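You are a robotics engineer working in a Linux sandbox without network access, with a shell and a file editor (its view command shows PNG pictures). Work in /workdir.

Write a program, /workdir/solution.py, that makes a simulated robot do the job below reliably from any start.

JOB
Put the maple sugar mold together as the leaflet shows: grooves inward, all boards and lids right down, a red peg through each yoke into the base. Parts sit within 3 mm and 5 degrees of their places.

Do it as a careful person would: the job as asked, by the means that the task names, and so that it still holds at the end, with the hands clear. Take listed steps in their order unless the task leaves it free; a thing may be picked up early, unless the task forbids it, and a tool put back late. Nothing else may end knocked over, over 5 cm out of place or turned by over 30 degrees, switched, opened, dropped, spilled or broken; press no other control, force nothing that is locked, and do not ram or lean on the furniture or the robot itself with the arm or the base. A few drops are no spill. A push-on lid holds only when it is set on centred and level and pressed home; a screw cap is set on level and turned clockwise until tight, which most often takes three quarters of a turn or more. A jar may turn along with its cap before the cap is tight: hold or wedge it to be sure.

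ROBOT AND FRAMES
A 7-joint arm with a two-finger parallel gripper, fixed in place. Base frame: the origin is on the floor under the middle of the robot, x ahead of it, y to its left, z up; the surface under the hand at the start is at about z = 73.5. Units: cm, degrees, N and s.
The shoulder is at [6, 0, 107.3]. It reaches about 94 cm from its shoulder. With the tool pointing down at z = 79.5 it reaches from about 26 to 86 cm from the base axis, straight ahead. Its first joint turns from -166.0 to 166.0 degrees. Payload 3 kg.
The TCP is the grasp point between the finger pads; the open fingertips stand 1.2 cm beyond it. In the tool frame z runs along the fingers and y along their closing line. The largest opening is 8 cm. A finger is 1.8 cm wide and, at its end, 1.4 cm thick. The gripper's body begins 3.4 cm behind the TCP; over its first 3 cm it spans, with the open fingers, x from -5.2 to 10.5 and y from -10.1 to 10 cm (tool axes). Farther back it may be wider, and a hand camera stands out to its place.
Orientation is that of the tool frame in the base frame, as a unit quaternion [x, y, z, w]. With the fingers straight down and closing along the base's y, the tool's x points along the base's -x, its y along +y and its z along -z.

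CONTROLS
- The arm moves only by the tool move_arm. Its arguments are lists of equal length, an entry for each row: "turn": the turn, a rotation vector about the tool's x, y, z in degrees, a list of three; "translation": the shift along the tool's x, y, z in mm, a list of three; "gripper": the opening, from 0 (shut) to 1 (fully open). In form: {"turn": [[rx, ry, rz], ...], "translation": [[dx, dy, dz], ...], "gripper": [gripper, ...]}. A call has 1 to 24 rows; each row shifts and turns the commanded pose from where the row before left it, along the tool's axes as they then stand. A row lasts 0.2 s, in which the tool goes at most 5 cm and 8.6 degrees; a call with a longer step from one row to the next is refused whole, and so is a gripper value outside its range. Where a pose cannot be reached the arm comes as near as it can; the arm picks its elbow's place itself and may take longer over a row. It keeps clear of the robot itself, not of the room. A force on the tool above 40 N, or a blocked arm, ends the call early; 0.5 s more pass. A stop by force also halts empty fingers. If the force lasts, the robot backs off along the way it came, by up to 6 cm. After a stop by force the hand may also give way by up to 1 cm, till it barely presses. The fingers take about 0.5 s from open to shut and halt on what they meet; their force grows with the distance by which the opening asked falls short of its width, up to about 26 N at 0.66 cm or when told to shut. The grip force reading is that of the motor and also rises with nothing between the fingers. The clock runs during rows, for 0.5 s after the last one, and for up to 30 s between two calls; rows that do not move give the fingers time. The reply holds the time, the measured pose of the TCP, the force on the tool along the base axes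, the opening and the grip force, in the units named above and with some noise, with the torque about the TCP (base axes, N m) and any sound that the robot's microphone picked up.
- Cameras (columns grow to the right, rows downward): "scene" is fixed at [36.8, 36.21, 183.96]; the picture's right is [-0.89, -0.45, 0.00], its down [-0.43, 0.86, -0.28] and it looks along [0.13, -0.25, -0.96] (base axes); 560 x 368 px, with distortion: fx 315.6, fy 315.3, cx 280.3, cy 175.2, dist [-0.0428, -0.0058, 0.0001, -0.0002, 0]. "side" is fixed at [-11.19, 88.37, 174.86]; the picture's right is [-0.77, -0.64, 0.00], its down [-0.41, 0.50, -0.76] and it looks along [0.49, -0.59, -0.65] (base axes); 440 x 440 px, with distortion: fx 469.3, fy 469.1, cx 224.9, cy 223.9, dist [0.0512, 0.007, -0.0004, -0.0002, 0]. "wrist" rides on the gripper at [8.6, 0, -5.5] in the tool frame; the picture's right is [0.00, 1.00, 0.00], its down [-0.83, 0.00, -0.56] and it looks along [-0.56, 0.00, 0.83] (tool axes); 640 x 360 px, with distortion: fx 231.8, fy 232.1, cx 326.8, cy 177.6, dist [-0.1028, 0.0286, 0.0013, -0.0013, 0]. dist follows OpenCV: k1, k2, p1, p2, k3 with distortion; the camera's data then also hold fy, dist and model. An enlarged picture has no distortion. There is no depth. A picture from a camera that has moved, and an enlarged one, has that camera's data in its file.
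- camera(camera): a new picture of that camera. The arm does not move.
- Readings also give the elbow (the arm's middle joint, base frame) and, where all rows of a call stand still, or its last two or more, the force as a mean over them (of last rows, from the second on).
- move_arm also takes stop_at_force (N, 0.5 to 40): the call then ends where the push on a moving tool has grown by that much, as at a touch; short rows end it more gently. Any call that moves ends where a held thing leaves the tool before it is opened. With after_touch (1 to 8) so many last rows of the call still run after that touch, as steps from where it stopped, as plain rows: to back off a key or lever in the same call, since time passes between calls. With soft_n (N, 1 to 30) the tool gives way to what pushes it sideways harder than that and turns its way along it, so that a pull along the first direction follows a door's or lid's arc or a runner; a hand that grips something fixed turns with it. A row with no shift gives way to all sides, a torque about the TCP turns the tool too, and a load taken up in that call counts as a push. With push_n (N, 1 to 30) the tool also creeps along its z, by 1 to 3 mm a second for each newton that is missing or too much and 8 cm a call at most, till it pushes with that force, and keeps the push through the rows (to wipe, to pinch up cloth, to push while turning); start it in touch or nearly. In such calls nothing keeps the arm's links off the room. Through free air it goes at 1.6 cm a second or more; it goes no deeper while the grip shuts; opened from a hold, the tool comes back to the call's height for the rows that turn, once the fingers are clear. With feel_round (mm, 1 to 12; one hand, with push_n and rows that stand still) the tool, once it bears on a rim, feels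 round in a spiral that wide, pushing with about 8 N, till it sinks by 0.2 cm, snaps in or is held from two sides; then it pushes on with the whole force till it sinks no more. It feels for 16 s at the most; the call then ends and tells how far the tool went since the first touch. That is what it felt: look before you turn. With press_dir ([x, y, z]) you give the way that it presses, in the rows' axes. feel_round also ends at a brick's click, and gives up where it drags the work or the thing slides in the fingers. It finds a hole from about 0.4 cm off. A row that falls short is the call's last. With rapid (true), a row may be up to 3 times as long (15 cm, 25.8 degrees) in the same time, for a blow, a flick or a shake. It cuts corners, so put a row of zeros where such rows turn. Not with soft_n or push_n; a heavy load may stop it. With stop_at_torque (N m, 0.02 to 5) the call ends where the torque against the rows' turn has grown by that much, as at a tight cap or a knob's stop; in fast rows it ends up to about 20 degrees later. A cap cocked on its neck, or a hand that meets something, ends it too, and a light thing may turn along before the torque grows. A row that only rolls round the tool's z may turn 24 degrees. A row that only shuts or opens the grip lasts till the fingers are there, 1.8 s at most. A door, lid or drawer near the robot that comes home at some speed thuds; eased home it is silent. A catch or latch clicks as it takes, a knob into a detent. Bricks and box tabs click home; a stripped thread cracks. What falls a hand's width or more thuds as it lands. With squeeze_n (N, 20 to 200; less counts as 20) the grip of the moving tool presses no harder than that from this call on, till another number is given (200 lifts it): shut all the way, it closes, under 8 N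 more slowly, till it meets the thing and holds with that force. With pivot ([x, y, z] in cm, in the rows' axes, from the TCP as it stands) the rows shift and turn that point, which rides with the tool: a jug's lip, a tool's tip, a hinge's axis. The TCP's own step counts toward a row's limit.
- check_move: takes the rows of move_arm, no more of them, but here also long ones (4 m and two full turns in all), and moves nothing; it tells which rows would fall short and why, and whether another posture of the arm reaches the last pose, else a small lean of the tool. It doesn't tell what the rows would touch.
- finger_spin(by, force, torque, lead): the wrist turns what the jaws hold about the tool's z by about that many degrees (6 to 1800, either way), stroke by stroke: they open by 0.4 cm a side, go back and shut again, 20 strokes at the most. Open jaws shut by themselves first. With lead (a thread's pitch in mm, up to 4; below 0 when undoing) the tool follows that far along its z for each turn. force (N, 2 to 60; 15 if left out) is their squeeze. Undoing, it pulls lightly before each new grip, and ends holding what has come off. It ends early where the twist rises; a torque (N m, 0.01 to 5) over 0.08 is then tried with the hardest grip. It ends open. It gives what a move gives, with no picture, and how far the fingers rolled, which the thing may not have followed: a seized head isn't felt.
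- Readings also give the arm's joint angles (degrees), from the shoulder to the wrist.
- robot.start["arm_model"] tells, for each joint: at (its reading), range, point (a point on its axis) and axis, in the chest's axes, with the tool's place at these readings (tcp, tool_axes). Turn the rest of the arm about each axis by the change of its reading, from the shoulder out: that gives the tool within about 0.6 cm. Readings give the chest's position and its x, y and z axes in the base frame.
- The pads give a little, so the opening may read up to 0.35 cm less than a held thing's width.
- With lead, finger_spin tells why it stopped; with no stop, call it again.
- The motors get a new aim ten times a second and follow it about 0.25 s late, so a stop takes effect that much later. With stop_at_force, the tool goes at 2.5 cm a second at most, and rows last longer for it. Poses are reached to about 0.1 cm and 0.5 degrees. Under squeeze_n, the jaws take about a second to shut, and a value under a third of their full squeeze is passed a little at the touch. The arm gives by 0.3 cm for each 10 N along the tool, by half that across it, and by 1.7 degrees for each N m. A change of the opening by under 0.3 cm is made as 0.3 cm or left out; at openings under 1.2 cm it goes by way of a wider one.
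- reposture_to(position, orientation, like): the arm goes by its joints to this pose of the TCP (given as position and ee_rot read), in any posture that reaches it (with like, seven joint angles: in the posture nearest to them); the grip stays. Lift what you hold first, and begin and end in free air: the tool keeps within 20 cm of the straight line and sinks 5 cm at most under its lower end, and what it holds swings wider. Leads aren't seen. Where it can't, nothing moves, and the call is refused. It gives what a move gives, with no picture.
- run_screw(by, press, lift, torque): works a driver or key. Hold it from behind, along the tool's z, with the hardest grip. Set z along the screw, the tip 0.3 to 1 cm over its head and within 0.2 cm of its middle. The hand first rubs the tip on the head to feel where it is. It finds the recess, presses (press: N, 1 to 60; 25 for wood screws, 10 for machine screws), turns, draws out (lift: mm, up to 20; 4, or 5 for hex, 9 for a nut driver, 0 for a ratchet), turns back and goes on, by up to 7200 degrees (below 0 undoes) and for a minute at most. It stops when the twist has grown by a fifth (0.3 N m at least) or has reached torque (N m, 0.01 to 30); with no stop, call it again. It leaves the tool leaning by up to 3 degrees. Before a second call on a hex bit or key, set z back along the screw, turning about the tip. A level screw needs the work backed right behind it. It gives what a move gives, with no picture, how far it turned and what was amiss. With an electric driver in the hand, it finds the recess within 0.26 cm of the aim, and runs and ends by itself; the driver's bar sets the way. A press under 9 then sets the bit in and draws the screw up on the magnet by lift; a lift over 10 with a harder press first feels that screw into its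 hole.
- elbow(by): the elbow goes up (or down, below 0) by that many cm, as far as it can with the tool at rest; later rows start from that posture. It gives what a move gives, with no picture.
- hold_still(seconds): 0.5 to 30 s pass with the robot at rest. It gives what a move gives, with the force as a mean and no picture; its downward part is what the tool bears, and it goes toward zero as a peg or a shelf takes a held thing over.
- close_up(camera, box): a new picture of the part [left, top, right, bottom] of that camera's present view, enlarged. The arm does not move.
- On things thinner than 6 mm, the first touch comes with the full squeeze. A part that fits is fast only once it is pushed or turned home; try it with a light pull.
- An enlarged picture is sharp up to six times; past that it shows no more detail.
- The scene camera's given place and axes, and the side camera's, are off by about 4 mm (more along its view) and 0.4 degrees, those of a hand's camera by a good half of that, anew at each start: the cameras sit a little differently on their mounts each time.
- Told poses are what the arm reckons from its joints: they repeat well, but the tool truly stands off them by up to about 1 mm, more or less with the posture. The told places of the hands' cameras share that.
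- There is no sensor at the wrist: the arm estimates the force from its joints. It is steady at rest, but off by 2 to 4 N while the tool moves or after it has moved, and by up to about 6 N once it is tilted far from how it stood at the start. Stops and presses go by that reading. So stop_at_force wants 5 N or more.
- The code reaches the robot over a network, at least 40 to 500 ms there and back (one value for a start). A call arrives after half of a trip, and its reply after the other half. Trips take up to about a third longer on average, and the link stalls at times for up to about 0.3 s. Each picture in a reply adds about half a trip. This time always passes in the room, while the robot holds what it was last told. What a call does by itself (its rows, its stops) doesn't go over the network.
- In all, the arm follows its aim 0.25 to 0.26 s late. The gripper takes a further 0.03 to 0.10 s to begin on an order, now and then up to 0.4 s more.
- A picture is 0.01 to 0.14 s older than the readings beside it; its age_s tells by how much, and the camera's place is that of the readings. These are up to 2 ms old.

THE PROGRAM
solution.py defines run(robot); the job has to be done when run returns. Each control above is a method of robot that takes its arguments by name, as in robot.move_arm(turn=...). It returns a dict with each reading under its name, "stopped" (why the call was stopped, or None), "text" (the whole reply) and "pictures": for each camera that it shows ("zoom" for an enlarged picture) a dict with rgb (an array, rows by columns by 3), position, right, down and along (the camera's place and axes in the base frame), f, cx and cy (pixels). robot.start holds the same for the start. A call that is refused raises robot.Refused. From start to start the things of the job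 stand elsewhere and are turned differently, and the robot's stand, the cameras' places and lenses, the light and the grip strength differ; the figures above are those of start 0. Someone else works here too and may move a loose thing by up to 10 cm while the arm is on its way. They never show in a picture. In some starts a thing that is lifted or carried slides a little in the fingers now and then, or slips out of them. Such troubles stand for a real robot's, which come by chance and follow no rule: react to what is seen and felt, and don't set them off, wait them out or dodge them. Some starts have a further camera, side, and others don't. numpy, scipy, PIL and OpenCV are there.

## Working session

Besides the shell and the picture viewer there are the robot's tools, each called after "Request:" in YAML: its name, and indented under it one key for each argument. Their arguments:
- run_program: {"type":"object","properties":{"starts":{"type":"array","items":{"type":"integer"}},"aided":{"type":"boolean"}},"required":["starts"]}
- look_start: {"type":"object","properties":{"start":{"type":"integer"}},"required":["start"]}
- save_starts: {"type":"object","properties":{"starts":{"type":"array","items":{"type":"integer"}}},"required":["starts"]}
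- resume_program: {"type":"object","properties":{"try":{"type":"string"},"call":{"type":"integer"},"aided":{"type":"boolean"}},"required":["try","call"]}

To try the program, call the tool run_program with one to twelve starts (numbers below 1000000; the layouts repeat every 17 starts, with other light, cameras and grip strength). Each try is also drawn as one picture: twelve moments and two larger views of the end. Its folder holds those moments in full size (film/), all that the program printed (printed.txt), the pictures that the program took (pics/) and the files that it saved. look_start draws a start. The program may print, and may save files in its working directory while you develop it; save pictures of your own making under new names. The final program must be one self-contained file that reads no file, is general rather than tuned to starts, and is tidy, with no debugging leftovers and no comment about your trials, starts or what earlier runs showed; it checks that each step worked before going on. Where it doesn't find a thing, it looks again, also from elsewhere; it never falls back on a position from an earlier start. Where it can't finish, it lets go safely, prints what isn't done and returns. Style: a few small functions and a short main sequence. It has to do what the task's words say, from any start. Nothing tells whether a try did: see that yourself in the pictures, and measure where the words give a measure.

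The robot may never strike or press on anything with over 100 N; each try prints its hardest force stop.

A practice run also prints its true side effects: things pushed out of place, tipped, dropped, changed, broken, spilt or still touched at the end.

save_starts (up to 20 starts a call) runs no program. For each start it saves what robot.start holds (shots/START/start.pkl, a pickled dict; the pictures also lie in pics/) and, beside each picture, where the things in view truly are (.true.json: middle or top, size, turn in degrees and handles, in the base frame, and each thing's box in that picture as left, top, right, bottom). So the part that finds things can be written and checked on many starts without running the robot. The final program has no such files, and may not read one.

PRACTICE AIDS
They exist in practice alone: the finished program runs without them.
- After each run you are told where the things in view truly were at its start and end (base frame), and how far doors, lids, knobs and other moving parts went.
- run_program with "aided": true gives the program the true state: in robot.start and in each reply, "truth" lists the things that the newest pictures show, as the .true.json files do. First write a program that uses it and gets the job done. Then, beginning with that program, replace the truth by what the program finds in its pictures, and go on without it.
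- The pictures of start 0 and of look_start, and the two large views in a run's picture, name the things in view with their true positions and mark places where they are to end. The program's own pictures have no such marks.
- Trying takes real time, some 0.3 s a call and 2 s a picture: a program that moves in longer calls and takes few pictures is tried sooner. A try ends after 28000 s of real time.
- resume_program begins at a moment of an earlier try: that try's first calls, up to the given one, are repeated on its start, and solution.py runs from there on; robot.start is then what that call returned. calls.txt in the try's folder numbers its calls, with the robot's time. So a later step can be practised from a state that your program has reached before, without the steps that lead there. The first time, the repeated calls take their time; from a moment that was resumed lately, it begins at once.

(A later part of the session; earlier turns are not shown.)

```bash
cd /workdir; cat src/p1_geometry* src/p2_shapes* src/p3_parts*
```

```text
"""Assemble the maple sugar mold: side boards, cross boards, yokes, pegs, lids.

Parts are located by fitting edge models of them to pictures of the wrist camera.
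Lengths are in cm, angles in degrees, and a pose is a 4 x 4 matrix.
"""
import functools
import itertools

import cv2
import numpy as np
from numpy.linalg import inv, norm
from scipy import ndimage
from scipy.linalg import eigvalsh
from scipy.optimize import least_squares
from scipy.spatial import ConvexHull
from scipy.spatial.transform import Rotation
from scipy.special import expit

UP = np.array([0.0, 0.0, 1.0])


# ---------------------------------------------------------------- poses

def frame(rotation, place):
    pose = np.eye(4)
    pose[:3, :3], pose[:3, 3] = rotation, place
    return pose


def shift(x=0.0, y=0.0, z=0.0):
    return frame(np.eye(3), (x, y, z))


def raised(pose, height):
    return shift(z=height) @ pose


def turn(x=0.0, y=0.0, z=0.0):
    return frame(Rotation.from_rotvec((x, y, z), degrees=True).as_matrix(), 0)


def turns(vectors):
    """The poses that turn by each of these rotation vectors."""
    poses = np.tile(np.eye(4), (*vectors.shape[:-1], 1, 1))
    poses[..., :3, :3] = Rotation.from_rotvec(vectors.reshape(-1, 3), degrees=True).as_matrix().reshape(*vectors.shape, 3)
    return poses


def step(six):
    """The pose that shifts by six[:3] and turns by the rotation vector six[3:]."""
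    return shift(*six[:3]) @ turn(*six[3:])


def six_of(pose):
    return np.r_[pose[:3, 3], Rotation.from_matrix(pose[:3, :3]).as_rotvec(degrees=True)]


def apply(pose, points):
    return np.asarray(points) @ pose[:3, :3].T + pose[:3, 3]


def unit(vectors):
    return vectors / (norm(vectors, axis=-1, keepdims=True) + 1e-12)


def dot(a, b):
    return np.sum(a * b, axis=-1)


def heading(vector):
    return np.degrees(np.arctan2(vector[1], vector[0]))


def wrap(angle, period=360):
    return (angle + period / 2) % period - period / 2


# ---------------------------------------------------------------- shapes

YELLOW, ORANGE, RUST, BROWN, DARK, RED, PAPER = range(7)


def box(x, y, z):
    """A box from three ranges; a single number stands for a centred width."""
    return np.array([(-r / 2, r / 2) if np.isscalar(r) else sorted(r) for r in (x, y, z)], float).T


def gaps(middles, width, length):
    """The ranges that are left of a centred length when slots of this width are cut at the middles."""
    ends = [-length / 2, *[m + side * width / 2 for m in middles for side in (-1, 1)], length / 2]
    return list(zip(ends[::2], ends[1::2]))


def box_edges(boxes, bevel, spacing):
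    """Samples on the edges of a union of boxes: point, tangent, two face normals, radius."""
    cuts = [np.unique(boxes[:, :, axis].round(4)) for axis in range(3)]
    cells = np.stack(np.meshgrid(*[(c[1:] + c[:-1]) / 2 for c in cuts], indexing="ij"), -1)[..., None, :]
    solid = np.pad(((cells > boxes[:, 0]) & (cells < boxes[:, 1])).all(-1).any(-1), 1)
    for a, b, c in ((0, 1, 2), (1, 2, 0), (2, 0, 1)):
        grid, (tangent, u, v) = solid.transpose(a, b, c), np.eye(3)[[a, b, c]]
        for i, j, k in np.ndindex(len(cuts[a]) - 1, len(cuts[b]), len(cuts[c])):
            four = grid[i + 1, j:j + 2, k:k + 2]
            if four.sum() % 2:
                convex = four.sum() == 1
                su, sv = (1 - 2 * np.argwhere(four == convex)[0]) * (1 if convex else -1)
                low, high = cuts[a][i:i + 2]
                count = int((high - low) / spacing + 0.6)
                for t in low + (high - low) * (np.arange(count) + 0.5) / max(count, 1):
                    yield t * tangent + cuts[b][j] * u + cuts[c][k] * v, tangent, su * u, sv * v, bevel * convex


class Shape:
    """A solid of boxes and upright rods (x, y, z0, z1, radius), with samples along its edges."""

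    def __init__(self, boxes, rods, edges):
        self.boxes, self.rods, self.edges = np.reshape(boxes, (-1, 2, 3)), np.reshape(rods, (-1, 5)), edges
        self.points, self.tangents, self.face_a, self.face_b, self.radii, self.colours = map(np.array, zip(*edges))
        hulls = [*self.boxes, *[box((x - r, x + r), (y - r, y + r), (z0, z1)) for x, y, z0, z1, r in self.rods]]
        self.corners = np.reshape([list(itertools.product(*hull.T)) for hull in hulls], (-1, 3))
        self.middle = (self.points.min(0) + self.points.max(0)) / 2

    def __add__(self, other):
        return Shape(np.r_[self.boxes, other.boxes], np.r_[self.rods, other.rods], self.edges + other.edges)

    def placed(self, pose):
        """This shape after a shift and quarter turns about the vertical."""
        rods = [(*apply(pose, (x, y, z0)), z1 + pose[2, 3], radius) for x, y, z0, z1, radius in self.rods]
        edges = [(apply(pose, e[0]), *(pose[:3, :3] @ v for v in e[1:4]), *e[4:]) for e in self.edges]
        return Shape(np.sort(apply(pose, self.boxes), axis=1), rods, edges)

    def outline(self, eye):
        """The edge samples as they show from eye, and beside each a point just outside the solid."""
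        sight = unit(eye - self.points)
        graze, middle = unit(np.cross(self.tangents, sight)), self.face_a + self.face_b
        graze *= np.where(dot(graze, middle) < 0, -1, 1)[:, None]
        crease = dot(sight, self.face_a) * dot(sight, self.face_b) > 0
        outward = np.where(crease[:, None], unit(middle), graze)
        points = self.points + self.radii[:, None] * (outward - middle)
        return points, points + (0.05 + 0.3 * self.radii * norm(middle, axis=1))[:, None] * outward

    def holds(self, points, margin):
        """Which points lie in the solid or within margin of it."""
        spread = points[:, None]
        inside = ((spread > self.boxes[:, 0] - margin) & (spread < self.boxes[:, 1] + margin)).all(2).any(1)
        for x, y, z0, z1, radius in self.rods:
            inside |= (norm(points[:, :2] - (x, y), axis=1) < radius + margin) \
                & (abs(points[:, 2] - (z0 + z1) / 2) < (z1 - z0) / 2 + 0.2 + margin)
        return inside

    def hides(self, points, eye):
        """Which points cannot be seen from eye through this solid."""
        ray = eye - points + 1e-9
        ends = (self.boxes[None] - points[:, None, None]) / ray[:, None, None]
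        enter, leave = ends.min(2).max(2), ends.max(2).min(2)
        hidden = ((np.maximum(enter, 0) < leave) & (leave < 1)).any(1)
        for x, y, z0, z1, radius in self.rods:
            span = np.clip(np.sort(((z0, z1) - points[:, 2:]) / ray[:, 2:]), 0, 1)
            offset = points[:, :2] - (x, y)
            nearest = np.clip(-dot(offset, ray[:, :2]) / dot(ray[:, :2], ray[:, :2]), *span.T)
            hidden |= (span[:, 0] < span[:, 1]) & (norm(offset + nearest[:, None] * ray[:, :2], axis=1) < radius)
        return hidden


def block(colour, *boxes, bevel=0.0, spacing=0.35):
    return Shape(boxes, [], [(*edge, colour) for edge in box_edges(np.array(boxes), bevel, spacing)])


def rod(colour, z0, z1, radius):
    edges = [(z * UP, side * UP, 0 * UP, 0 * UP, radius, colour) for z in np.arange(z0 + 0.1, z1, 0.2) for side in (1, -1)]
    return Shape([], [(0, 0, z0, z1, radius)], edges)


def ring(colour, z, radius, x=0.0, face=UP):
    """The rim of a hole or of a rod's flat end."""
    spokes = [turn(z=angle)[:3, 0] for angle in range(0, 360, 15)]
    return Shape([], [], [((x, 0, z) + radius * out, np.cross(UP, out), face, out, 0, colour) for out in spokes])


def collides(solids, others, margin):
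    """Whether any of the solids comes within margin of one of the others; each is a shape and a pose."""
    for shape, pose in solids:
        mine = apply(pose, shape.corners)
        low, high = mine.min(0) - margin, mine.max(0) + margin
        for other, place in others:
            theirs = apply(place, other.corners)
            if (theirs.max(0) > low).all() and (theirs.min(0) < high).all() and (
                    other.holds(apply(inv(place) @ pose, shape.points), margin).any()
                    or shape.holds(apply(inv(pose) @ place, other.points), margin).any()):
                return True
    return False


def lowest(solids):
    return min(apply(pose, shape.corners)[:, 2].min() for shape, pose in solids)


def apart(shape, a, b):
    """How far a corner of the shape goes at most between two poses."""
    return norm(apply(a, shape.corners) - apply(b, shape.corners), axis=1).max()

# ---------------------------------------------------------------- the parts

TABLE = 73.5
GROOVES = (-10.4, -5.2, 0.0, 5.2, 10.4)
RACK_SLOTS = (-8.4, -4.2, 0.0, 4.2, 8.4)
STILL, ACROSS, DOWN = np.eye(4), turn(z=90), turn(y=180)
HALF_TURN = [STILL, turn(z=180)]


class Kind:
    """A sort of thing.

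    count: how many there are; seats: the kinds and poses of the parts that it holds;
    stance: how it stands; same: turns that leave it as it is;
    width, grip_z: where the fingers take it; entry: how deep it goes into its seat; foot: a corner of its foot.
    """

    def __init__(self, name, shape, count=1, seats=(), stance=STILL, same=HALF_TURN,
                 width=0.0, grip_z=0.0, entry=0.0, foot=(0, 0)):
        self.name, self.shape, self.count, self.seats, self.stance, self.same = name, shape, count, seats, stance, same
        self.width, self.grip_z, self.entry, self.foot = width, grip_z, entry, foot

    @functools.cache
    def filled(self, seats):
        """Its shape with parts in these seats."""
        return sum((self.seats[s][0].shape.placed(self.seats[s][1]) for s in seats), self.shape)


SIDE = Kind("side board", block(
    YELLOW, box(28, (-0.65, 0.25), (0, 4.8)), box(23, (-0.65, 0.25), (0, 5.6)),
    *[box(x, (-0.65, 0.25), (0, 5.6)) for x in gaps((0,), 26.62, 28)],
    *[box(x, 1.3, (0, 5.6)) for x in gaps(GROOVES, 0.94, 23)]),
    count=2, same=[STILL], width=1.3, grip_z=4.7, entry=0.8, foot=(14, 0))
CROSS = Kind("cross board", block(RUST, box(5.6, 0.8, (0, 4.8)), bevel=0.14, spacing=0.15),
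             count=5, width=0.8, grip_z=3.7, entry=4.8, foot=(2.8, 0))
YOKE = Kind("yoke", block(DARK, box(10, 1.6, (1.8, 3.2)), *[box(x, 1.6, (0, 3.2)) for x in gaps((0,), 7.9, 10)],
                          spacing=0.2) + ring(DARK, 3.2, 0.47),
            count=2, width=1.6, grip_z=3.4, entry=2.6, foot=(3.9, 0))
PEG = Kind("peg", ring(YELLOW, 0, 0.265, face=-UP) + rod(YELLOW, 0.35, 6.6, 0.4)
           + ring(RED, 6.5, 0.8, face=-UP) + rod(RED, 6.7, 8.3, 0.895) + ring(RED, 8.6, 0.665),
           count=2, same=[turn(z=a) for a in range(0, 360, 30)], width=1.8, grip_z=7.9, entry=6.5)
LID = Kind("lid", block(ORANGE, box(6.2, 5, (0.8, 1.5)), box(4.76, 4.16, (0, 0.8)), bevel=0.12, spacing=0.2)
           + ring(DARK, 1.56, 0.86, face=-UP) + rod(DARK, 1.7, 3.3, 0.895) + ring(DARK, 3.6, 0.665),
           count=4, width=1.8, grip_z=3.0, entry=0.8, foot=(2.4, 2.1))
PARTS = (SIDE, CROSS, YOKE, PEG, LID)

BASE = Kind("base", block(
    ORANGE, box(31.2, 11.6, (0, 1.6)), *[box(31.2, y, (0, 2.4)) for y in gaps((-3.15, 3.15), 1.45, 11.6)],
    *[box(x, 11.6, (0, 2.4)) for x in gaps((0,), 28.17, 31.2)], spacing=0.5)
    + ring(ORANGE, 2.4, 0.46, -12.4) + ring(ORANGE, 2.4, 0.46, 12.4),
    seats=[(SIDE, side @ shift(0, -3.15, 1.6)) for side in HALF_TURN]
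    + [(CROSS, shift(x, 0, 2.4) @ ACROSS) for x in GROOVES]
    + [(YOKE, shift(x, 0, 4.6) @ ACROSS) for x in (-12.4, 12.4)]
    + [(PEG, shift(x, 0, 1.3)) for x in (-12.4, 12.4)]
    + [(LID, shift(x, 0, 6.4) @ ACROSS) for x in (-7.8, -2.6, 2.6, 7.8)])
SIDE_RACK = Kind("side board rack", block(
    BROWN, box(13, 9.6, (0, 0.6)), *[box(13, y, (0, 1.95)) for y in gaps((-2.7, 2.7), 1.45, 9.6)]),
    seats=[(SIDE, side @ shift(0, -2.7, 0.6)) for side in HALF_TURN])
CROSS_RACK = Kind("cross board rack", block(
    BROWN, box(7.4, 21, (0, 0.6)), *[box(7.4, y, (0, 1.8)) for y in gaps(RACK_SLOTS, 0.96, 21)],
    *[box(x, 21, (0, 1.8)) for x in gaps((0,), 5.8, 7.4)]),
    seats=[(CROSS, shift(0, y, 0.6)) for y in RACK_SLOTS])
PEG_BLOCK = Kind("peg block", block(BROWN, box(9.4, 4.3, (0, 4.7)), spacing=0.25),
                 seats=[(PEG, shift(x, 0, 0.6)) for x in (-2.45, 2.45)])
LEAFLET = Kind("leaflet", block(PAPER, box((-0.2, 0), 42, (0, 30)), spacing=0.7), stance=shift(z=0.55) @ turn(y=30))
FIXTURES = (SIDE_RACK, CROSS_RACK, PEG_BLOCK, LEAFLET)

BODY = block(DARK, box(6.4, 20.2, (-10.5, -3.5)), box((-5.2, 0), 5, (-10.5, -4)), box((6, 10.5), 6, (-10.5, -4.3)),
             box(10, 10, (-28, -9)), spacing=1)
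FINGER = block(DARK, box(1.9, (0.06, 1.5), (-1.0, 1.15)), box(2.2, (0.6, 2.2), (-2.2, -0.7)), box(2.4, (1, 2.9), (-3.6, -2)))


def hand_at(tool, opening):
    return [(BODY, tool)] + [(FINGER, tool @ side @ shift(y=opening / 2)) for side in HALF_TURN]


class Thing:
    """Something on the table, with the parts that sit in its seats."""

    def __init__(self, kind, pose, seats=()):
        self.kind, self.pose = kind, pose
        self.parts = {seat: Thing(kind.seats[seat][0], pose @ kind.seats[seat][1]) for seat in seats}

    @property
    def whole(self):
        return self.kind.filled(tuple(sorted(self.parts)))

    @property
    def middle(self):
        return apply(self.pose, self.kind.shape.middle)

    @property
    def corners(self):
        return apply(self.pose, self.kind.shape.corners)

    @property
    def upright(self):
        return self.pose[2, 2] > 0.99

    def members(self):
        return [self, *self.parts.values()]

    def move_to(self, pose):
        motion = pose @ inv(self.pose)
        for member in self.members():
            member.pose = motion @ member.pose
```

```bash
cd /workdir; cat src/p4_vision* src/p5_search*
```

```text
# ---------------------------------------------------------------- fitting shapes to pictures

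MOUNT = shift(8.565, 0, -5.513) @ turn(y=-34.24) @ turn(z=90)
LIGHT_AND_HUES = np.array([[1, 1, 1], [6, -6, 0], [0, 5, -5]], np.float32) / 3
RANDOM = np.random.default_rng(0)


class View:
    """An enlarged, undistorted picture from the wrist, with the poses of the tool and of the camera."""

    def __init__(self, picture, mount):
        told = frame(np.c_[picture["right"], picture["down"], picture["along"]], picture["position"])
        self.tool = step(six_of(told)) @ inv(MOUNT)
        self.camera, self.hand = self.tool @ mount, []
        self.f, self.centre = picture["f"], np.array([picture["cx"], picture["cy"]])
        self.rgb = picture["rgb"].astype(np.float32)
        self.tones = np.log(cv2.GaussianBlur(self.rgb, (0, 0), 0.7) + 14) @ LIGHT_AND_HUES.T

    def pixels(self, points):
        seen = apply(inv(self.camera), points)
        return self.centre + self.f * seen[..., :2] / np.maximum(seen[..., 2:], 0.1)

    def covers(self, pixels, margin=3):
        return ((pixels > margin) & (pixels < np.array(self.rgb.shape[1::-1]) - 1 - margin)).all(-1)

    def sample(self, pixels):
        return cv2.remap(self.tones, pixels.astype(np.float32), None, cv2.INTER_LINEAR,
                         borderMode=cv2.BORDER_REPLICATE)


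def visible_edges(view, shape, pose, others):
    """The points and tangents, in the base frame, of those edge samples that the view can show."""
    eye = view.camera[:3, 3]
    points, probes = (apply(pose, p) for p in shape.outline(apply(inv(pose), eye)))
    keep = np.flatnonzero(view.covers(view.pixels(points)))
    for other, place in [(shape, pose), *view.hand, *others]:
        local = inv(place)
        keep = keep[~other.hides(apply(local, probes[keep]), apply(local, eye))]
    return points[keep], shape.tangents[keep] @ pose[:3, :3].T


def edge_profiles(view, points, tangents, pivot, reach):
    """Edge strength across each sample, and how a small step of the pivot frame moves the sample."""
    pixels = view.pixels(points)
    along = unit(view.pixels(points + 0.01 * tangents) - pixels)
    across = along[:, ::-1] * (1, -1)
    moves = [(view.pixels(apply(pivot @ step(d) @ inv(pivot), points)) - pixels) / 1e-3 for d in 1e-3 * np.eye(6)]
    line = pixels[:, None] + np.arange(-reach - 1, reach + 2)[:, None] * across[:, None]
    tones = np.mean([view.sample(line + k * along[:, None]) for k in (-3, -1.5, 0, 1.5, 3)], 0)
    return norm(tones[:, 2:] - tones[:, :-2], axis=2), dot(np.array(moves), across).T


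def best_step(strength, motion, sigma):
    """Annealed random search for the step that lays the most samples on edges."""
    reach = strength.shape[1] // 2
    merit = strength ** 2 / (strength ** 2 + 0.15 ** 2)
    best, spread = np.zeros((1, 6)), 1.0
    blur = max(1.0, np.median(norm(motion * sigma, axis=1)) / 4)
    for _ in range(5):
        wide = ndimage.gaussian_filter1d(ndimage.maximum_filter1d(merit, int(blur) | 1), max(blur / 2, 0.6))
        tries = np.r_[best, best[RANDOM.integers(len(best), size=900)] + RANDOM.normal(size=(900, 6)) * sigma * spread]
        column = np.clip(np.rint(tries @ motion.T).astype(int) + reach, 0, 2 * reach)
        score = wide[np.arange(len(wide)), column].mean(1) - 0.004 * ((tries / sigma) ** 2).sum(1)
        best, spread, blur = tries[np.argsort(-score)[:12]], spread * 0.5, max(1.0, blur * 0.55)
    return best[0]


def edge_peaks(strength):
    """For each column of the profiles: the place of its peak, if it is one, and the peak's merit."""
    left, mid, right = strength[:, :-2], strength[:, 1:-1], strength[:, 2:]
    peak = (mid > left) & (mid >= right)
    places = np.arange(mid.shape[1]) - mid.shape[1] // 2 + (right - left) / (2 * np.maximum(2 * mid - left - right, 1e-6))
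    return np.where(peak, places, 99), peak * mid ** 2 / (mid ** 2 + 0.12 ** 2)


class Fit:
    """The pose of a shape in some views, sought within about sigma (a step of the pivot frame) of a guess.

    support is the share of its edges that the pictures bear out, in the direction where that is least.
    """

    def __init__(self, views, shape, guess, sigma, others=(), pivot=None):
        self.views, self.guess, self.pivot = views, guess, guess if pivot is None else pivot
        self.pose, self.moved, self.information = guess, np.zeros(6), np.zeros((6, 6))
        self.support = self.share = 0.0
        sigma = np.array(sigma, float)
        for window in (None, 2.5, 1.5, 1.0):
            seen = [(view, *visible_edges(view, shape, self.pose, others)) for view in views]
            self.count = sum(len(points) for _, points, _ in seen)
            if self.count < 12:
                return
            strength, motion = self.profiles(seen, 6)
            if window:
                change = self.polish(strength, motion, sigma, window)
            else:
                reach = int(np.clip(3 * np.percentile(norm(motion * sigma, axis=1), 90), 6, 90))
                change = best_step(*self.profiles(seen, reach, 1 + self.count // 500), sigma)
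            self.moved = six_of(step(self.moved) @ step(change))
            self.pose = self.pivot @ step(self.moved) @ inv(self.pivot) @ guess

    def profiles(self, seen, reach, thin=1):
        each = [edge_profiles(view, points[::thin], tangents[::thin], self.pivot @ step(self.moved), reach)
                for view, points, tangents in seen if len(points)]
        return map(np.concatenate, zip(*each))

    def polish(self, strength, motion, sigma, window):
        """Robust least squares on the nearest edge peaks."""
        places, merit = edge_peaks(strength)
        change, rows = np.zeros(6), np.arange(len(places))
        for _ in range(6):
            miss = places - (motion @ change)[:, None]
            weights = merit * np.exp(-0.5 * (miss / window) ** 2)
            pick = weights.argmax(1)
            weighted = motion.T * weights[rows, pick] / 1.5 ** 2
            self.information = weighted @ motion
            change = change + np.linalg.solve(self.information + np.diag(sigma ** -2.0),
                                              weighted @ miss[rows, pick] - (self.moved + change) / sigma ** 2)
        matched, ways = (merit * (abs(miss) < 1.5)).max(1) > 0.4, unit(motion[:, :3])
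        self.share, spare = matched.mean(), 6 * np.eye(3)
        self.support = eigvalsh(ways[matched].T @ ways[matched] + self.share * spare, ways.T @ ways + spare)[0]
        return change

    def steadied(self, sigma):
        """The pose blended with a guess that is good to sigma, unless the picture contradicts it."""
        noise = inv(self.information + 1e-3 * np.eye(6)) + np.diag([0.01, 0.01, 0.01, 0.04, 0.04, 0.04]) ** 2
        prior = np.diag(np.square(sigma))
        weighted = np.linalg.solve(noise + prior, self.moved)
        if self.moved @ weighted > 20:
            return self.pose
        return self.pivot @ step(prior @ weighted) @ inv(self.pivot) @ self.guess


def calibrated_mount(fits):
    """The camera's seat on the hand that makes all these fits of one flat-lying thing agree."""
    arm_noise = 0.03 ** 2 * np.eye(6)
    weights = [np.linalg.cholesky(inv(inv(f.information) / 4 + arm_noise)).T for f in fits]
    seen = [inv(f.views[0].camera) @ f.pose for f in fits]
    lying = shift(*fits[0].pose[:2, 3], TABLE) @ turn(z=heading(fits[0].pose[:, 0]))

    def misfit(x):
        errors = [w @ six_of(inv(lying @ step(x[6:])) @ f.views[0].tool @ MOUNT @ step(x[:6]) @ s)
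                  for w, f, s in zip(weights, fits, seen)]
        return np.concatenate([*errors, x / ([0.25] * 6 + [5, 5, 0.07, 0.06, 0.06, 5])])

    return MOUNT @ step(least_squares(misfit, np.zeros(12)).x[:6])


# ---------------------------------------------------------------- searching pictures for a shape

# Against the table top: the ranges of hue (from red toward yellow), of saturation and of lightness.
COLOUR_RANGES = {
    YELLOW: ((53, 72), (0.14, 0.9), (-1.5, 2)), ORANGE: ((42, 56), (0.2, 0.9), (-1.8, 2)),
    RUST: ((18, 42), (0.42, 1.4), (-2.2, 2)), BROWN: ((22, 52), (0.14, 0.58), (-2.4, -0.2)),
    DARK: ((-20, 42), (0.05, 0.36), (-3, -0.25)), RED: ((-8, 17), (0.45, 2), (-2, 2)),
    PAPER: ((5, 60), (0.035, 0.2), (-0.5, 2))}
ON_TABLE = np.array([1, 1, 0.1, 0.05, 0.05, 5.0])
TUMBLED = np.array([1, 1, 1, 8, 8, 8.0])


def light_and_tint(view):
    red, green, blue = np.log(cv2.GaussianBlur(view.rgb, (0, 0), 1.0) + 6).transpose(2, 0, 1)
    return (red + green + blue) / 3, red - green + 1j * (green - blue)


def table_grid(spacing):
    """A square grid of points on the table's level, all around the robot."""
    return np.mgrid[-110:110:spacing, -110:110:spacing, TABLE:TABLE + 0.5][..., 0].transpose(1, 2, 0)


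def lookup(image, pixels):
    """The image's values at the nearest pixels; those beyond its border get the border's."""
    columns, rows = np.moveaxis(np.clip(pixels + 0.5, 0, np.array(image.shape[1::-1]) - 1).astype(np.int32), -1, 0)
    return image[rows, columns]


def table_tint(views):
    """The commonest tint in the middle of the views."""
    tints = np.ravel([light_and_tint(view)[1][60:220:4, 200:440:4] for view in views])
    tries = RANDOM.choice(tints, 300)
    commonest = tries[(abs(tries[:, None] - tints) < 0.02).sum(1).argmax()]
    return tints[abs(tints - commonest) < 0.04].mean()


def silhouette(view, shape, pose):
    mask = np.zeros(view.rgb.shape[:2], np.uint8)
    for corners in apply(pose, shape.corners).reshape(-1, 8, 3):
        if apply(inv(view.camera), corners)[:, 2].min() > 1:
            cv2.fillConvexPoly(mask, cv2.convexHull(np.rint(view.pixels(corners)).astype(np.int32)), 1)
    return cv2.dilate(mask, np.ones((3, 3))) > 0


def within(values, low, high, softness):
    return expit((values - low) / softness) * expit((high - values) / softness)


def evidence(view, tint, known):
    """For each pixel, what speaks for each colour and for edges of each direction, leaving out known things."""
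    light, tints = light_and_tint(view)
    hue, saturation = np.angle(tints - tint, deg=True), abs(tints - tint)
    light -= np.percentile(light[saturation <= np.percentile(saturation, 15)], 70)
    colours = np.zeros((*light.shape, len(COLOUR_RANGES)), np.float32)
    for colour, (hues, saturations, lights) in COLOUR_RANGES.items():
        plausible = within(saturation, *saturations, 0.015) * within(light, *lights, 0.06)
        colours[..., colour] = plausible * (0.7 * within(hue, hues[0] - 7, hues[1] + 9, 2) + 0.3 * within(hue, *hues, 2))
    dy, dx = np.gradient(view.tones, axis=(0, 1))
    edges = np.dstack([dot(dx, dx), 2 * dot(dx, dy), dot(dy, dy)])
    maps = np.dstack([colours - 0.5, edges / (edges[..., :1] + edges[..., 2:] + 0.06 ** 2)])
    for shape, pose in known:
        maps[silhouette(view, shape, pose), np.bincount(shape.colours).argmax()] = 0
        traced = np.zeros(light.shape, np.uint8)
        for pixel in view.pixels(visible_edges(view, shape, pose, [])[0]):
            cv2.circle(traced, np.rint(pixel).astype(int).tolist(), 2, 1, -1)
        maps[traced > 0, -3:] = 0
    for shape, pose in view.hand:
        maps[silhouette(view, shape, pose)] = 0
    maps = ndimage.gaussian_filter(maps, (1.5, 1.5, 0))
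    maps[[0, -1]] = maps[:, [0, -1]] = 0
    return maps


class Search:
    """Finds a shape by its colours and edges in several views."""

    def __init__(self, views, tint, shape, known):
        self.views, self.shape, self.known = views, shape, known
        self.maps = [evidence(view, tint, known) for view in views]
        outward = shape.face_a + shape.face_b
        on_rod = ~outward.any(1)
        spokes = unit(RANDOM.normal(size=outward.shape) * (1, 1, 0)) * (shape.radii[:, None] + 0.7)
        outside = shape.points + np.where(on_rod[:, None], spokes, 0.6 * outward)
        free = RANDOM.permutation(np.flatnonzero(~shape.holds(outside, 0.3)))
        pick = free[np.argsort(np.arange(len(free)) % 7, kind="stable")][:96]
        self.colours = shape.colours[pick]
        self.probes = np.float32([(shape.points - 0.22 * outward)[pick], outside[pick], shape.points[pick],
                                  (shape.points + 0.2 * shape.tangents)[pick]])

    def score(self, poses, count=96):
        """High where the shape's colours fill its outline and end there, at edges."""
        total, probes, colours = 0, self.probes[:, :count], self.colours[:count]
        for view, maps in zip(self.views, self.maps):
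            local = np.float32(inv(view.camera) @ poses)
            seen = local[:, :3, :3] @ probes.reshape(-1, 3).T + local[:, :3, 3:]
            x, y = (view.f * seen[:, i] / np.maximum(seen[:, 2], 0.1) + view.centre[i] for i in (0, 1))
            cells = (np.clip(y + 0.5, 0, maps.shape[0] - 1).astype(np.int32) * maps.shape[1]
                     + np.clip(x + 0.5, 0, maps.shape[1] - 1).astype(np.int32)) * maps.shape[2]
            (inside, outside, edge, _), x, y = (np.split(a, 4, axis=1) for a in (cells, x, y))
            nx, ny, flat = y[3] - y[2], x[2] - x[3], maps.ravel()
            edge = edge + len(COLOUR_RANGES)
            across = (flat[edge] * nx * nx + flat[edge + 1] * nx * ny + flat[edge + 2] * ny * ny) / (nx * nx + ny * ny + 1e-6)
            total = total + (flat[inside + colours] - 0.6 * flat[outside + colours] + across).mean(1)
        return total

    def places(self):
        """Places on the table where the shape's colours show."""
        places = table_grid(0.8).reshape(-1, 3) + UP * min(3, self.shape.middle[2])
        places = places[abs(norm(places[:, :2], axis=1) - 62) < 38]
        shown = sum(lookup(maps[..., np.unique(self.colours)].max(2), view.pixels(places))
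                    for view, maps in zip(self.views, self.maps))
        return places[np.argsort(-shown)[:np.clip((shown > 0.15).sum(), 200, 4000)]]

    def candidates(self, stances, places, sigma):
        """The best poses after a random climb from these stances and places, the best first."""
        count = 30000
        poses = turns(RANDOM.uniform(0, 360, (count, 1)) * UP) @ np.array(stances)[RANDOM.integers(len(stances), size=count)]
        poses[:, :2, 3] += (RANDOM.choice(places, count) - poses[:, :3, :3] @ self.shape.middle)[:, :2]
        poses[:, 2, 3] += TABLE
        poses = poses[np.argsort(-np.concatenate([self.score(part, 24) for part in np.split(poses, 10)]))[:1500]]
        corners = np.c_[self.shape.corners, np.ones(len(self.shape.corners))]
        for keep, size in ((200, 1.0), (120, 0.8), (80, 0.6), (60, 0.45), (50, 0.3), (40, 0.2), (40, 0.15)):
            poses = poses[np.argsort(-self.score(poses))[:keep]]
            noise = RANDOM.normal(size=(keep, 30, 6)) * sigma * size * (np.arange(30) > 0)[:, None]
            tries = turns(noise[..., 3:]) @ poses[:, None]
            tries[..., :3, 3] += (poses[:, None] - tries)[..., :3, :] @ np.r_[self.shape.middle, 1] + noise[..., :3]
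            tries[..., 2, 3] += np.maximum(0, TABLE - 0.15 - (tries[..., 2, :] @ corners.T).min(-1))
            poses = tries[np.arange(keep), self.score(tries.reshape(-1, 4, 4)).reshape(keep, 30).argmax(1)]
        chosen = []
        for pose in poses[np.argsort(-self.score(poses))]:
            if all(apart(self.shape, pose, other) > 2 for other in chosen):
                chosen.append(pose)
        return chosen[:6]

    def judge(self, pose, sigma):
        """How well edges and colours bear this pose out, from 0 to 1, and the pose fitted to the edges."""
        fit = Fit(self.views, self.shape, pose, sigma * 0.35, self.known, shift(*apply(pose, self.shape.middle)))
        inside = apply(fit.pose, self.probes[0])
        shown = np.concatenate([lookup(maps, view.pixels(inside))[np.arange(len(inside)), self.colours]
                                for view, maps in zip(self.views, self.maps)])
        colour = 0.5 + 0.5 * shown.sum() / (abs(shown).sum() + 3)
        taken = any(shape.holds(apply(inv(place), inside), -0.1).mean() > 0.1 for shape, place in self.known)
        return 0 if taken else fit.support * colour, fit.pose

    def ranked(self, poses, sigma):
        return sorted((self.judge(pose, sigma) for pose in poses), key=lambda verdict: -verdict[0])
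```

```bash
cd /workdir; cat src/p6_arm* src/p7_scene*
```

```text
# ---------------------------------------------------------------- the arm

SHOULDER = np.array([6.0, 0.0, 107.3])
TRAVEL_LEVEL = TABLE + 11.5


class Trouble(Exception):
    """A step did not work; what follows has to look afresh."""


def azimuth(place):
    return heading(place[:3] - SHOULDER)


def posture(tool):
    """The hand's spin, sideways lean and inward lean, counted from the arm's direction."""
    tool = turn(z=-azimuth(tool[:, 3])) @ tool
    axis = np.cross(tool[:3, 2], UP)
    lean = unit(axis) * np.degrees(np.arctan2(norm(axis), -tool[2, 2]))
    return wrap(heading(-(turn(*-lean) @ tool)[:, 0]) - 45) + 45, lean[0], lean[1]


def posed(place, spin, sideways, inward):
    return shift(*place) @ turn(z=azimuth(place)) @ turn(sideways, inward) @ turn(z=spin) @ DOWN


def stretch(tool):
    """How far the arm has to reach from the shoulder to its wrist."""
    wrist = apply(tool, (0, 0, -20.7)) - SHOULDER
    return np.hypot(wrist @ tool[:3, 2], norm(np.cross(wrist, tool[:3, 2])) - 8.8)


def reachable(tool):
    spin, sideways, inward = posture(tool)
    return 30 < stretch(tool) < 71.3 and abs(spin - 45) + 0.8 * abs(sideways) < 147 and inward > -48 and tool[2, 2] < -0.25


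def strain(tool):
    """How awkward a pose is for the arm."""
    spin, sideways, inward = posture(tool)
    return ((spin - 45) / 240) ** 2 + (sideways ** 2 + inward ** 2) / 28 ** 2 + max(0, 40 - stretch(tool)) ** 2 / 40


def backed(tool, distance):
    return tool @ shift(z=-distance)


def route(start, goal, level):
    """Three lists of poses: up to level, across without winding the wrist past its stop, and down to goal."""
    ends = [np.r_[pose[:3, 3], posture(pose)] for pose in (start, goal)]
    corners = [ends[0], *[np.r_[end[:2], max(end[2], level), end[3:]] for end in ends], ends[1]]
    for a, b in zip(corners, corners[1:]):
        swing = abs(b[3] - a[3]) + abs(azimuth(b) - azimuth(a)) + norm(b[4:] - a[4:])
        shares = np.linspace(0, 1, int(np.ceil(max(norm(b[:3] - a[:3]) / 3, swing / 7) * 1.2)) + 1)[1:]
        yield [posed(at[:3], *at[3:]) for at in a + np.outer(shares + np.sin(np.pi * shares / 2) ** 2, b - a) / 2]


class Arm:
    """The robot's arm; load is the part in its fingers, with a pose in the tool frame."""

    def __init__(self, robot):
        self.robot, self.mount, self.skew, self.gripper, self.load = robot, MOUNT, STILL, 1.0, None
        self.read(robot.start)

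    def read(self, reply):
        self.stopped, self.opening = reply["stopped"], reply["grip_width"]
        self.told = frame(Rotation.from_quat(reply["ee_rot"]).as_matrix(), reply["position"]); self.reply = reply

    @property
    def pose(self):
        return self.told @ self.skew

    def solids(self, tool):
        return hand_at(tool, self.opening) + ([(self.load.kind.shape, tool @ self.load.pose)] if self.load else [])

    def follow(self, poses, rest=0, **options):
        """Go through these poses, a row each. True if nothing stopped the arm."""
        rows = [six_of(inv(a) @ b) for a, b in zip([self.pose, *poses], poses)] + [np.zeros(6)] * rest
        for first in range(0, len(rows), 24):
            part = np.array(rows[first:first + 24])
            self.read(self.robot.move_arm(turn=part[:, 3:].tolist(), translation=(10 * part[:, :3]).tolist(),
                                          gripper=[self.gripper] * len(part), **options))
            if self.stopped: LOG('STOP', self.stopped[:46], self.reply["wrist_force"], self.reply['position'], self.reply['clock'])
            if self.load and self.opening < 0.3:
                name, self.load = self.load.kind.name, None
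                raise Trouble(f"the {name} fell out of the fingers")
            if self.stopped:
                return False
        return True

    def move(self, goal, stride=2.0, **options):
        """A straight move with rows of at most stride."""
        way = six_of(inv(self.pose) @ goal)
        count = int(max(norm(way[:3]) / stride, norm(way[3:]) / min(7, 4 * stride))) + 1
        return self.follow([self.pose @ step(way * (i + 1) / count) for i in range(count)], **options)

    def travel(self, goal, obstacles):
        """Go to goal, crossing over high enough for the hand and its load to clear everything."""
        for level in np.arange(TRAVEL_LEVEL, TRAVEL_LEVEL + 40, 1.5):
            up, across, down = route(self.pose, goal, level)
            swept = [solid for tool in up[-1:] + across for solid in self.solids(tool)]
            if not swept or lowest(swept) > TRAVEL_LEVEL and not collides(swept, obstacles, 0.8):
                break
        if not self.follow(up + across + down, rest=1):
            raise Trouble("the arm was stopped on its way")
        miss = six_of(inv(self.pose) @ goal)
        if norm(miss[:3]) > 1.5 or norm(miss[3:]) > 6:
            LOG('miss', miss, posture(goal), self.reply['joint angles'])
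            self.untangle()
            raise Trouble("the arm fell short")

    def untangle(self):
        """Rise and take up the arm's usual posture."""
        self.move(raised(self.pose, max(0, SHOULDER[2] - self.pose[2, 3])), 4)
        angle = azimuth(self.pose[:, 3])
        home = posed(SHOULDER + 48 * turn(z=angle)[:3, 0], 0, 0, 0)
        self.read(self.robot.reposture_to(position=home[:3, 3].tolist(), like=[angle, 0, 0, 115, 0, 65, 0],
                                          orientation=Rotation.from_matrix(home[:3, :3]).as_quat().tolist()))

    def settle(self, goal, marks, tolerance):
        """Nudge the sticking joints until the marks (points in the tool frame) lie under or over their goals."""
        for _ in range(9):
            errors = apply(goal, marks) - apply(self.pose, marks)
            if norm(errors[:, :2], axis=1).max() < tolerance and abs(errors[:, 2].mean()) < 0.1:
                break
            twist = six_of(goal @ inv(self.pose))[3:]
            twist = np.where(abs(twist) > 0.17, twist, 0)
            middle = apply(self.pose, marks.mean(0))
            gain = 1.0 if norm(errors.mean(0)) > 0.15 else 0.6
            self.move(shift(*middle + gain * errors.mean(0)) @ turn(*gain * twist) @ shift(*-middle) @ self.pose)
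        LOG('settle', _, (errors[:, :2] * 10).round(1).tolist())

    def set_opening(self, opening):
        self.gripper = float(np.clip(opening / 8, 0, 1))
        self.follow([], rest=3)

    def look(self, points=None):
        """A picture from the wrist, enlarged around these points."""
        self.read(self.robot.hold_still(seconds=0.5))
        low, high = np.array([0, 0]), np.array([640, 360])
        if points is not None:
            seen = apply(inv(self.pose @ self.mount), points)
            pixels = np.clip((327, 178) + 232 * seen[:, :2] / np.maximum(seen[:, 2:], 0.1), low, high)
            half = np.array([16, 9]) * np.clip(max((np.ptp(pixels, axis=0) / 2 + 10) / (16, 9)), 5, 20)
            middle = np.clip((pixels.min(0) + pixels.max(0)) / 2, low + half, high - half)
            low, high = middle - half, middle + half
        reply = self.robot.close_up(camera="wrist", box=[int(v) for v in (*low, *high)])
        view = View(reply["pictures"]["zoom"], self.mount)
        view.hand, self.skew = self.solids(view.tool), frame((inv(self.told) @ view.tool)[:3, :3], 0)
        return view


# ---------------------------------------------------------------- what stands where

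LOOSE = np.array([0.35, 0.35, 0.05, 0.1, 0.1, 2.0])
NUDGED = np.array([0.25, 0.25, 0.06, 0.15, 0.15, 0.8])
SEATED = np.array([0.2, 0.2, 0.2, 1.2, 1.2, 1.2])
FACES_UP = (STILL, turn(x=180), turn(y=90), turn(y=-90), turn(x=90), turn(x=-90))


def resting(shape, rotation):
    """The shape's pose with this rotation, its middle over the origin and its lowest corner at zero."""
    pose = rotation @ shift(*-shape.middle)
    return raised(pose, -lowest([(shape, pose)]))


@functools.cache
def tumbles(shape):
    """Stances of a fallen part: resting on the table, or tilted any way and perhaps on top of something."""
    hull = ConvexHull(shape.points)
    a, b, c = shape.points[hull.simplices].transpose(1, 0, 2)
    areas = norm(np.cross(b - a, c - a), axis=1)
    normals = np.r_[RANDOM.choice(hull.equations[:, :3], 500, p=areas / areas.sum()), unit(RANDOM.normal(size=(500, 3)))]
    rotations = turns(unit(np.cross(UP, normals) + 1e-6 * (1 - UP)) * np.degrees(np.arccos(-normals[:, 2:].clip(-1, 1))))
    return [raised(resting(shape, rotation), max(0, RANDOM.uniform(-9, 7))) for rotation in rotations]


def flipped(shape, pose):
    """The pose and its half turns about each of the shape's axes."""
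    return [pose @ shift(*shape.middle) @ turn(*axis) @ shift(*-shape.middle) for axis in 180 * np.eye(4, 3)]


def righted(kind, pose):
    """Of the poses that are all the same to a part, the one that is best to grip."""
    if kind is CROSS and pose[2, 2] < 0:
        return flipped(kind.shape, pose)[0]
    return pose @ turn(z=heading(pose[2])) if kind is PEG and pose[2, 2] < 0.99 else pose


def toppled(shape, pose):
    """The pose turned onto the nearest face, about its lowest edge."""
    face = max(FACES_UP, key=lambda f: f[2, :3] @ pose[2, :3])
    level = frame(Rotation.align_vectors([UP], [pose[:3, :3] @ face[2, :3]])[0].as_matrix(), 0) @ pose
    heights = apply(pose, shape.corners)[:, 2]
    edge = shape.corners[heights < heights.min() + 0.5].mean(0)
    return shift(*apply(pose, edge) - apply(level, edge)) @ level


def levelled(kind, pose):
    """A measured pose, made level and set on the table where it nearly is so."""
    level = toppled(kind.shape, pose)
    level = shift(*apply(pose, kind.shape.middle) - apply(level, kind.shape.middle)) @ level
    if apart(kind.shape, level, pose) > 0.25:
        return pose
    gap = lowest([(kind.shape, level)]) - TABLE
    return raised(level, -gap) if gap < 0.25 else level


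class Scene:
    """The things that are known to be on the table, and those that have yet to be found."""

    def __init__(self):
        self.base = Thing(BASE, STILL)
        self.things, self.absent = [], [self.base, *[Thing(k, STILL, range(len(k.seats))) for k in FIXTURES]]
        self.views, self.tint = [], None

    def members(self):
        return [member for thing in self.things for member in thing.members()]

    def solids(self, *but):
        return [(member.kind.shape, member.pose) for member in self.members() if member not in but]

    def spare(self, kind):
        return [m for m in self.members() if m.kind is kind and m not in self.base.members()]

    def lacks(self, kind, load):
        return sum(thing.kind is kind for thing in self.members() + [load] * bool(load)) < kind.count

    def open_seats(self):
        """The empty seats of the leaflet's first step that is not complete."""
        empty = [seat for seat in range(len(BASE.seats)) if seat not in self.base.parts]
        return [seat for seat in empty if BASE.seats[seat][0] is BASE.seats[empty[0]][0]]

    def remove(self, part):
        self.things = [thing for thing in self.things if thing is not part]
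        for thing in self.things:
            thing.parts = {seat: other for seat, other in thing.parts.items() if other is not part}

    def confirm(self, thing, views, sigma):
        """Fit a thing, with what it holds, near where it was. True if it is there."""
        fit = Fit(views, thing.whole, thing.pose, sigma, self.solids(*thing.members()), shift(*thing.middle))
        LOG('confirm', thing.kind.name, fit.support, fit.count, fit.moved); len(views) == 1 and DRAW(views[0], thing.whole, fit.pose, self.solids(*thing.members()))
        if fit.support > 0.5:
            thing.move_to(fit.pose)
        return fit.support > 0.5

    def find(self, thing):
        """Search for a thing that stands on the table. True if it is found."""
        search = Search(self.views, self.tint, thing.whole, self.solids())
        merit, pose = search.ranked(search.candidates([thing.kind.stance], search.places(), ON_TABLE), ON_TABLE)[0]
        LOG('find', thing.kind.name, list(thing.parts), merit, six_of(pose))
        if merit > 0.4:
            thing.move_to(pose)
            self.things.append(thing)
        return merit > 0.4

    def check_rack(self, rack, load):
        """Which of the rack's seats hold a part."""
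        for seat, (kind, nominal) in enumerate(rack.kind.seats):
            if seat in rack.parts or self.lacks(kind, load):
                part = rack.parts.pop(seat, None) or Thing(kind, rack.pose @ nominal)
                if self.confirm(part, self.views, SEATED * (1, 1, 0.3, 1, 1, 1)):
                    rack.parts[seat] = part

    def update(self, views, load):
        """Bring everything up to date with new views of the whole table."""
        self.views, self.tint = views, table_tint(views)
        for thing in list(self.things):
            if not self.confirm(thing, views, LOOSE):
                self.remove(thing)
                self.absent += [thing] * (thing.kind not in PARTS)
        self.absent = [thing for thing in self.absent if not self.find(thing)
                       and not (thing.parts and thing is not self.base and self.find(Thing(thing.kind, STILL)))]
        for rack in self.things:
            if rack is not self.base:
                self.check_rack(rack, load)
        for kind in (YOKE, LID):
            while self.lacks(kind, load) and self.find(Thing(kind, STILL)):
                pass
        SNAP('survey', self, views)

    def sits_right(self, seat, views):
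        """Whether the part in this seat of the base is right down, as far as the views show it."""
        part, nominal = self.base.parts[seat], self.base.pose @ BASE.seats[seat][1]
        fit = Fit(views, part.kind.shape, nominal, SEATED, self.solids(part), nominal @ shift(*part.kind.shape.middle))
        LOG('sits', seat, fit.support, fit.count, fit.moved, apart(part.kind.shape, fit.pose, nominal)); DRAW(views[0], part.kind.shape, fit.pose, self.solids(part))
        return fit.count < 25 * len(views) or fit.support > 0.45 and apart(part.kind.shape, fit.pose, nominal) < 0.62

    def fallen(self, kind, views, hints):
        """The likeliest poses of a part that may lie any way, each with its merit, the best first."""
        search = Search(views, self.tint, kind.shape, self.solids())
        poses = search.candidates(tumbles(kind.shape), search.places(), TUMBLED)
        for rough in poses[:2]:
            nearby = apply(rough, kind.shape.middle) + 0.7 * RANDOM.normal(size=(500, 3))
            poses += search.candidates(tumbles(kind.shape), nearby, TUMBLED * 0.7)[:3]
        ranked = search.ranked(poses + hints, TUMBLED)
        flips = [flip for _, pose in ranked[:3] for flip in flipped(kind.shape, pose)]
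        return sorted(search.ranked(flips, TUMBLED / 2) + ranked[3:], key=lambda verdict: -verdict[0])

    def adopt(self, kind, pose):
        """Add a part that was found again: to the mold if it sits in a seat, else as a loose one."""
        pose = levelled(kind, righted(kind, pose))
        for seat, (wanted, nominal) in enumerate(BASE.seats):
            if wanted is kind and seat not in self.base.parts and any(
                    apart(kind.shape, pose @ same, self.base.pose @ nominal) < 0.5 for same in kind.same):
                self.base.parts[seat] = Thing(kind, self.base.pose @ nominal)
                return
        self.things.append(Thing(kind, pose))

    def room(self):
        """For each square cm amid the things, how far around it the table is bare."""
        grid = table_grid(1)
        bare = np.any([view.covers(view.pixels(grid))
                       & (abs(lookup(light_and_tint(view)[1], view.pixels(grid)) - self.tint) < 0.07)
                       for view in self.views], 0)
        cells = np.concatenate([(thing.corners - grid[0, 0])[:, 1::-1] for thing in self.things]).astype(np.int32)
        amid = cv2.fillConvexPoly(np.zeros(bare.shape, np.uint8), cv2.convexHull(cells), 1)
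        return grid, ndimage.distance_transform_edt(bare & ndimage.binary_dilation(amid, iterations=2))
```

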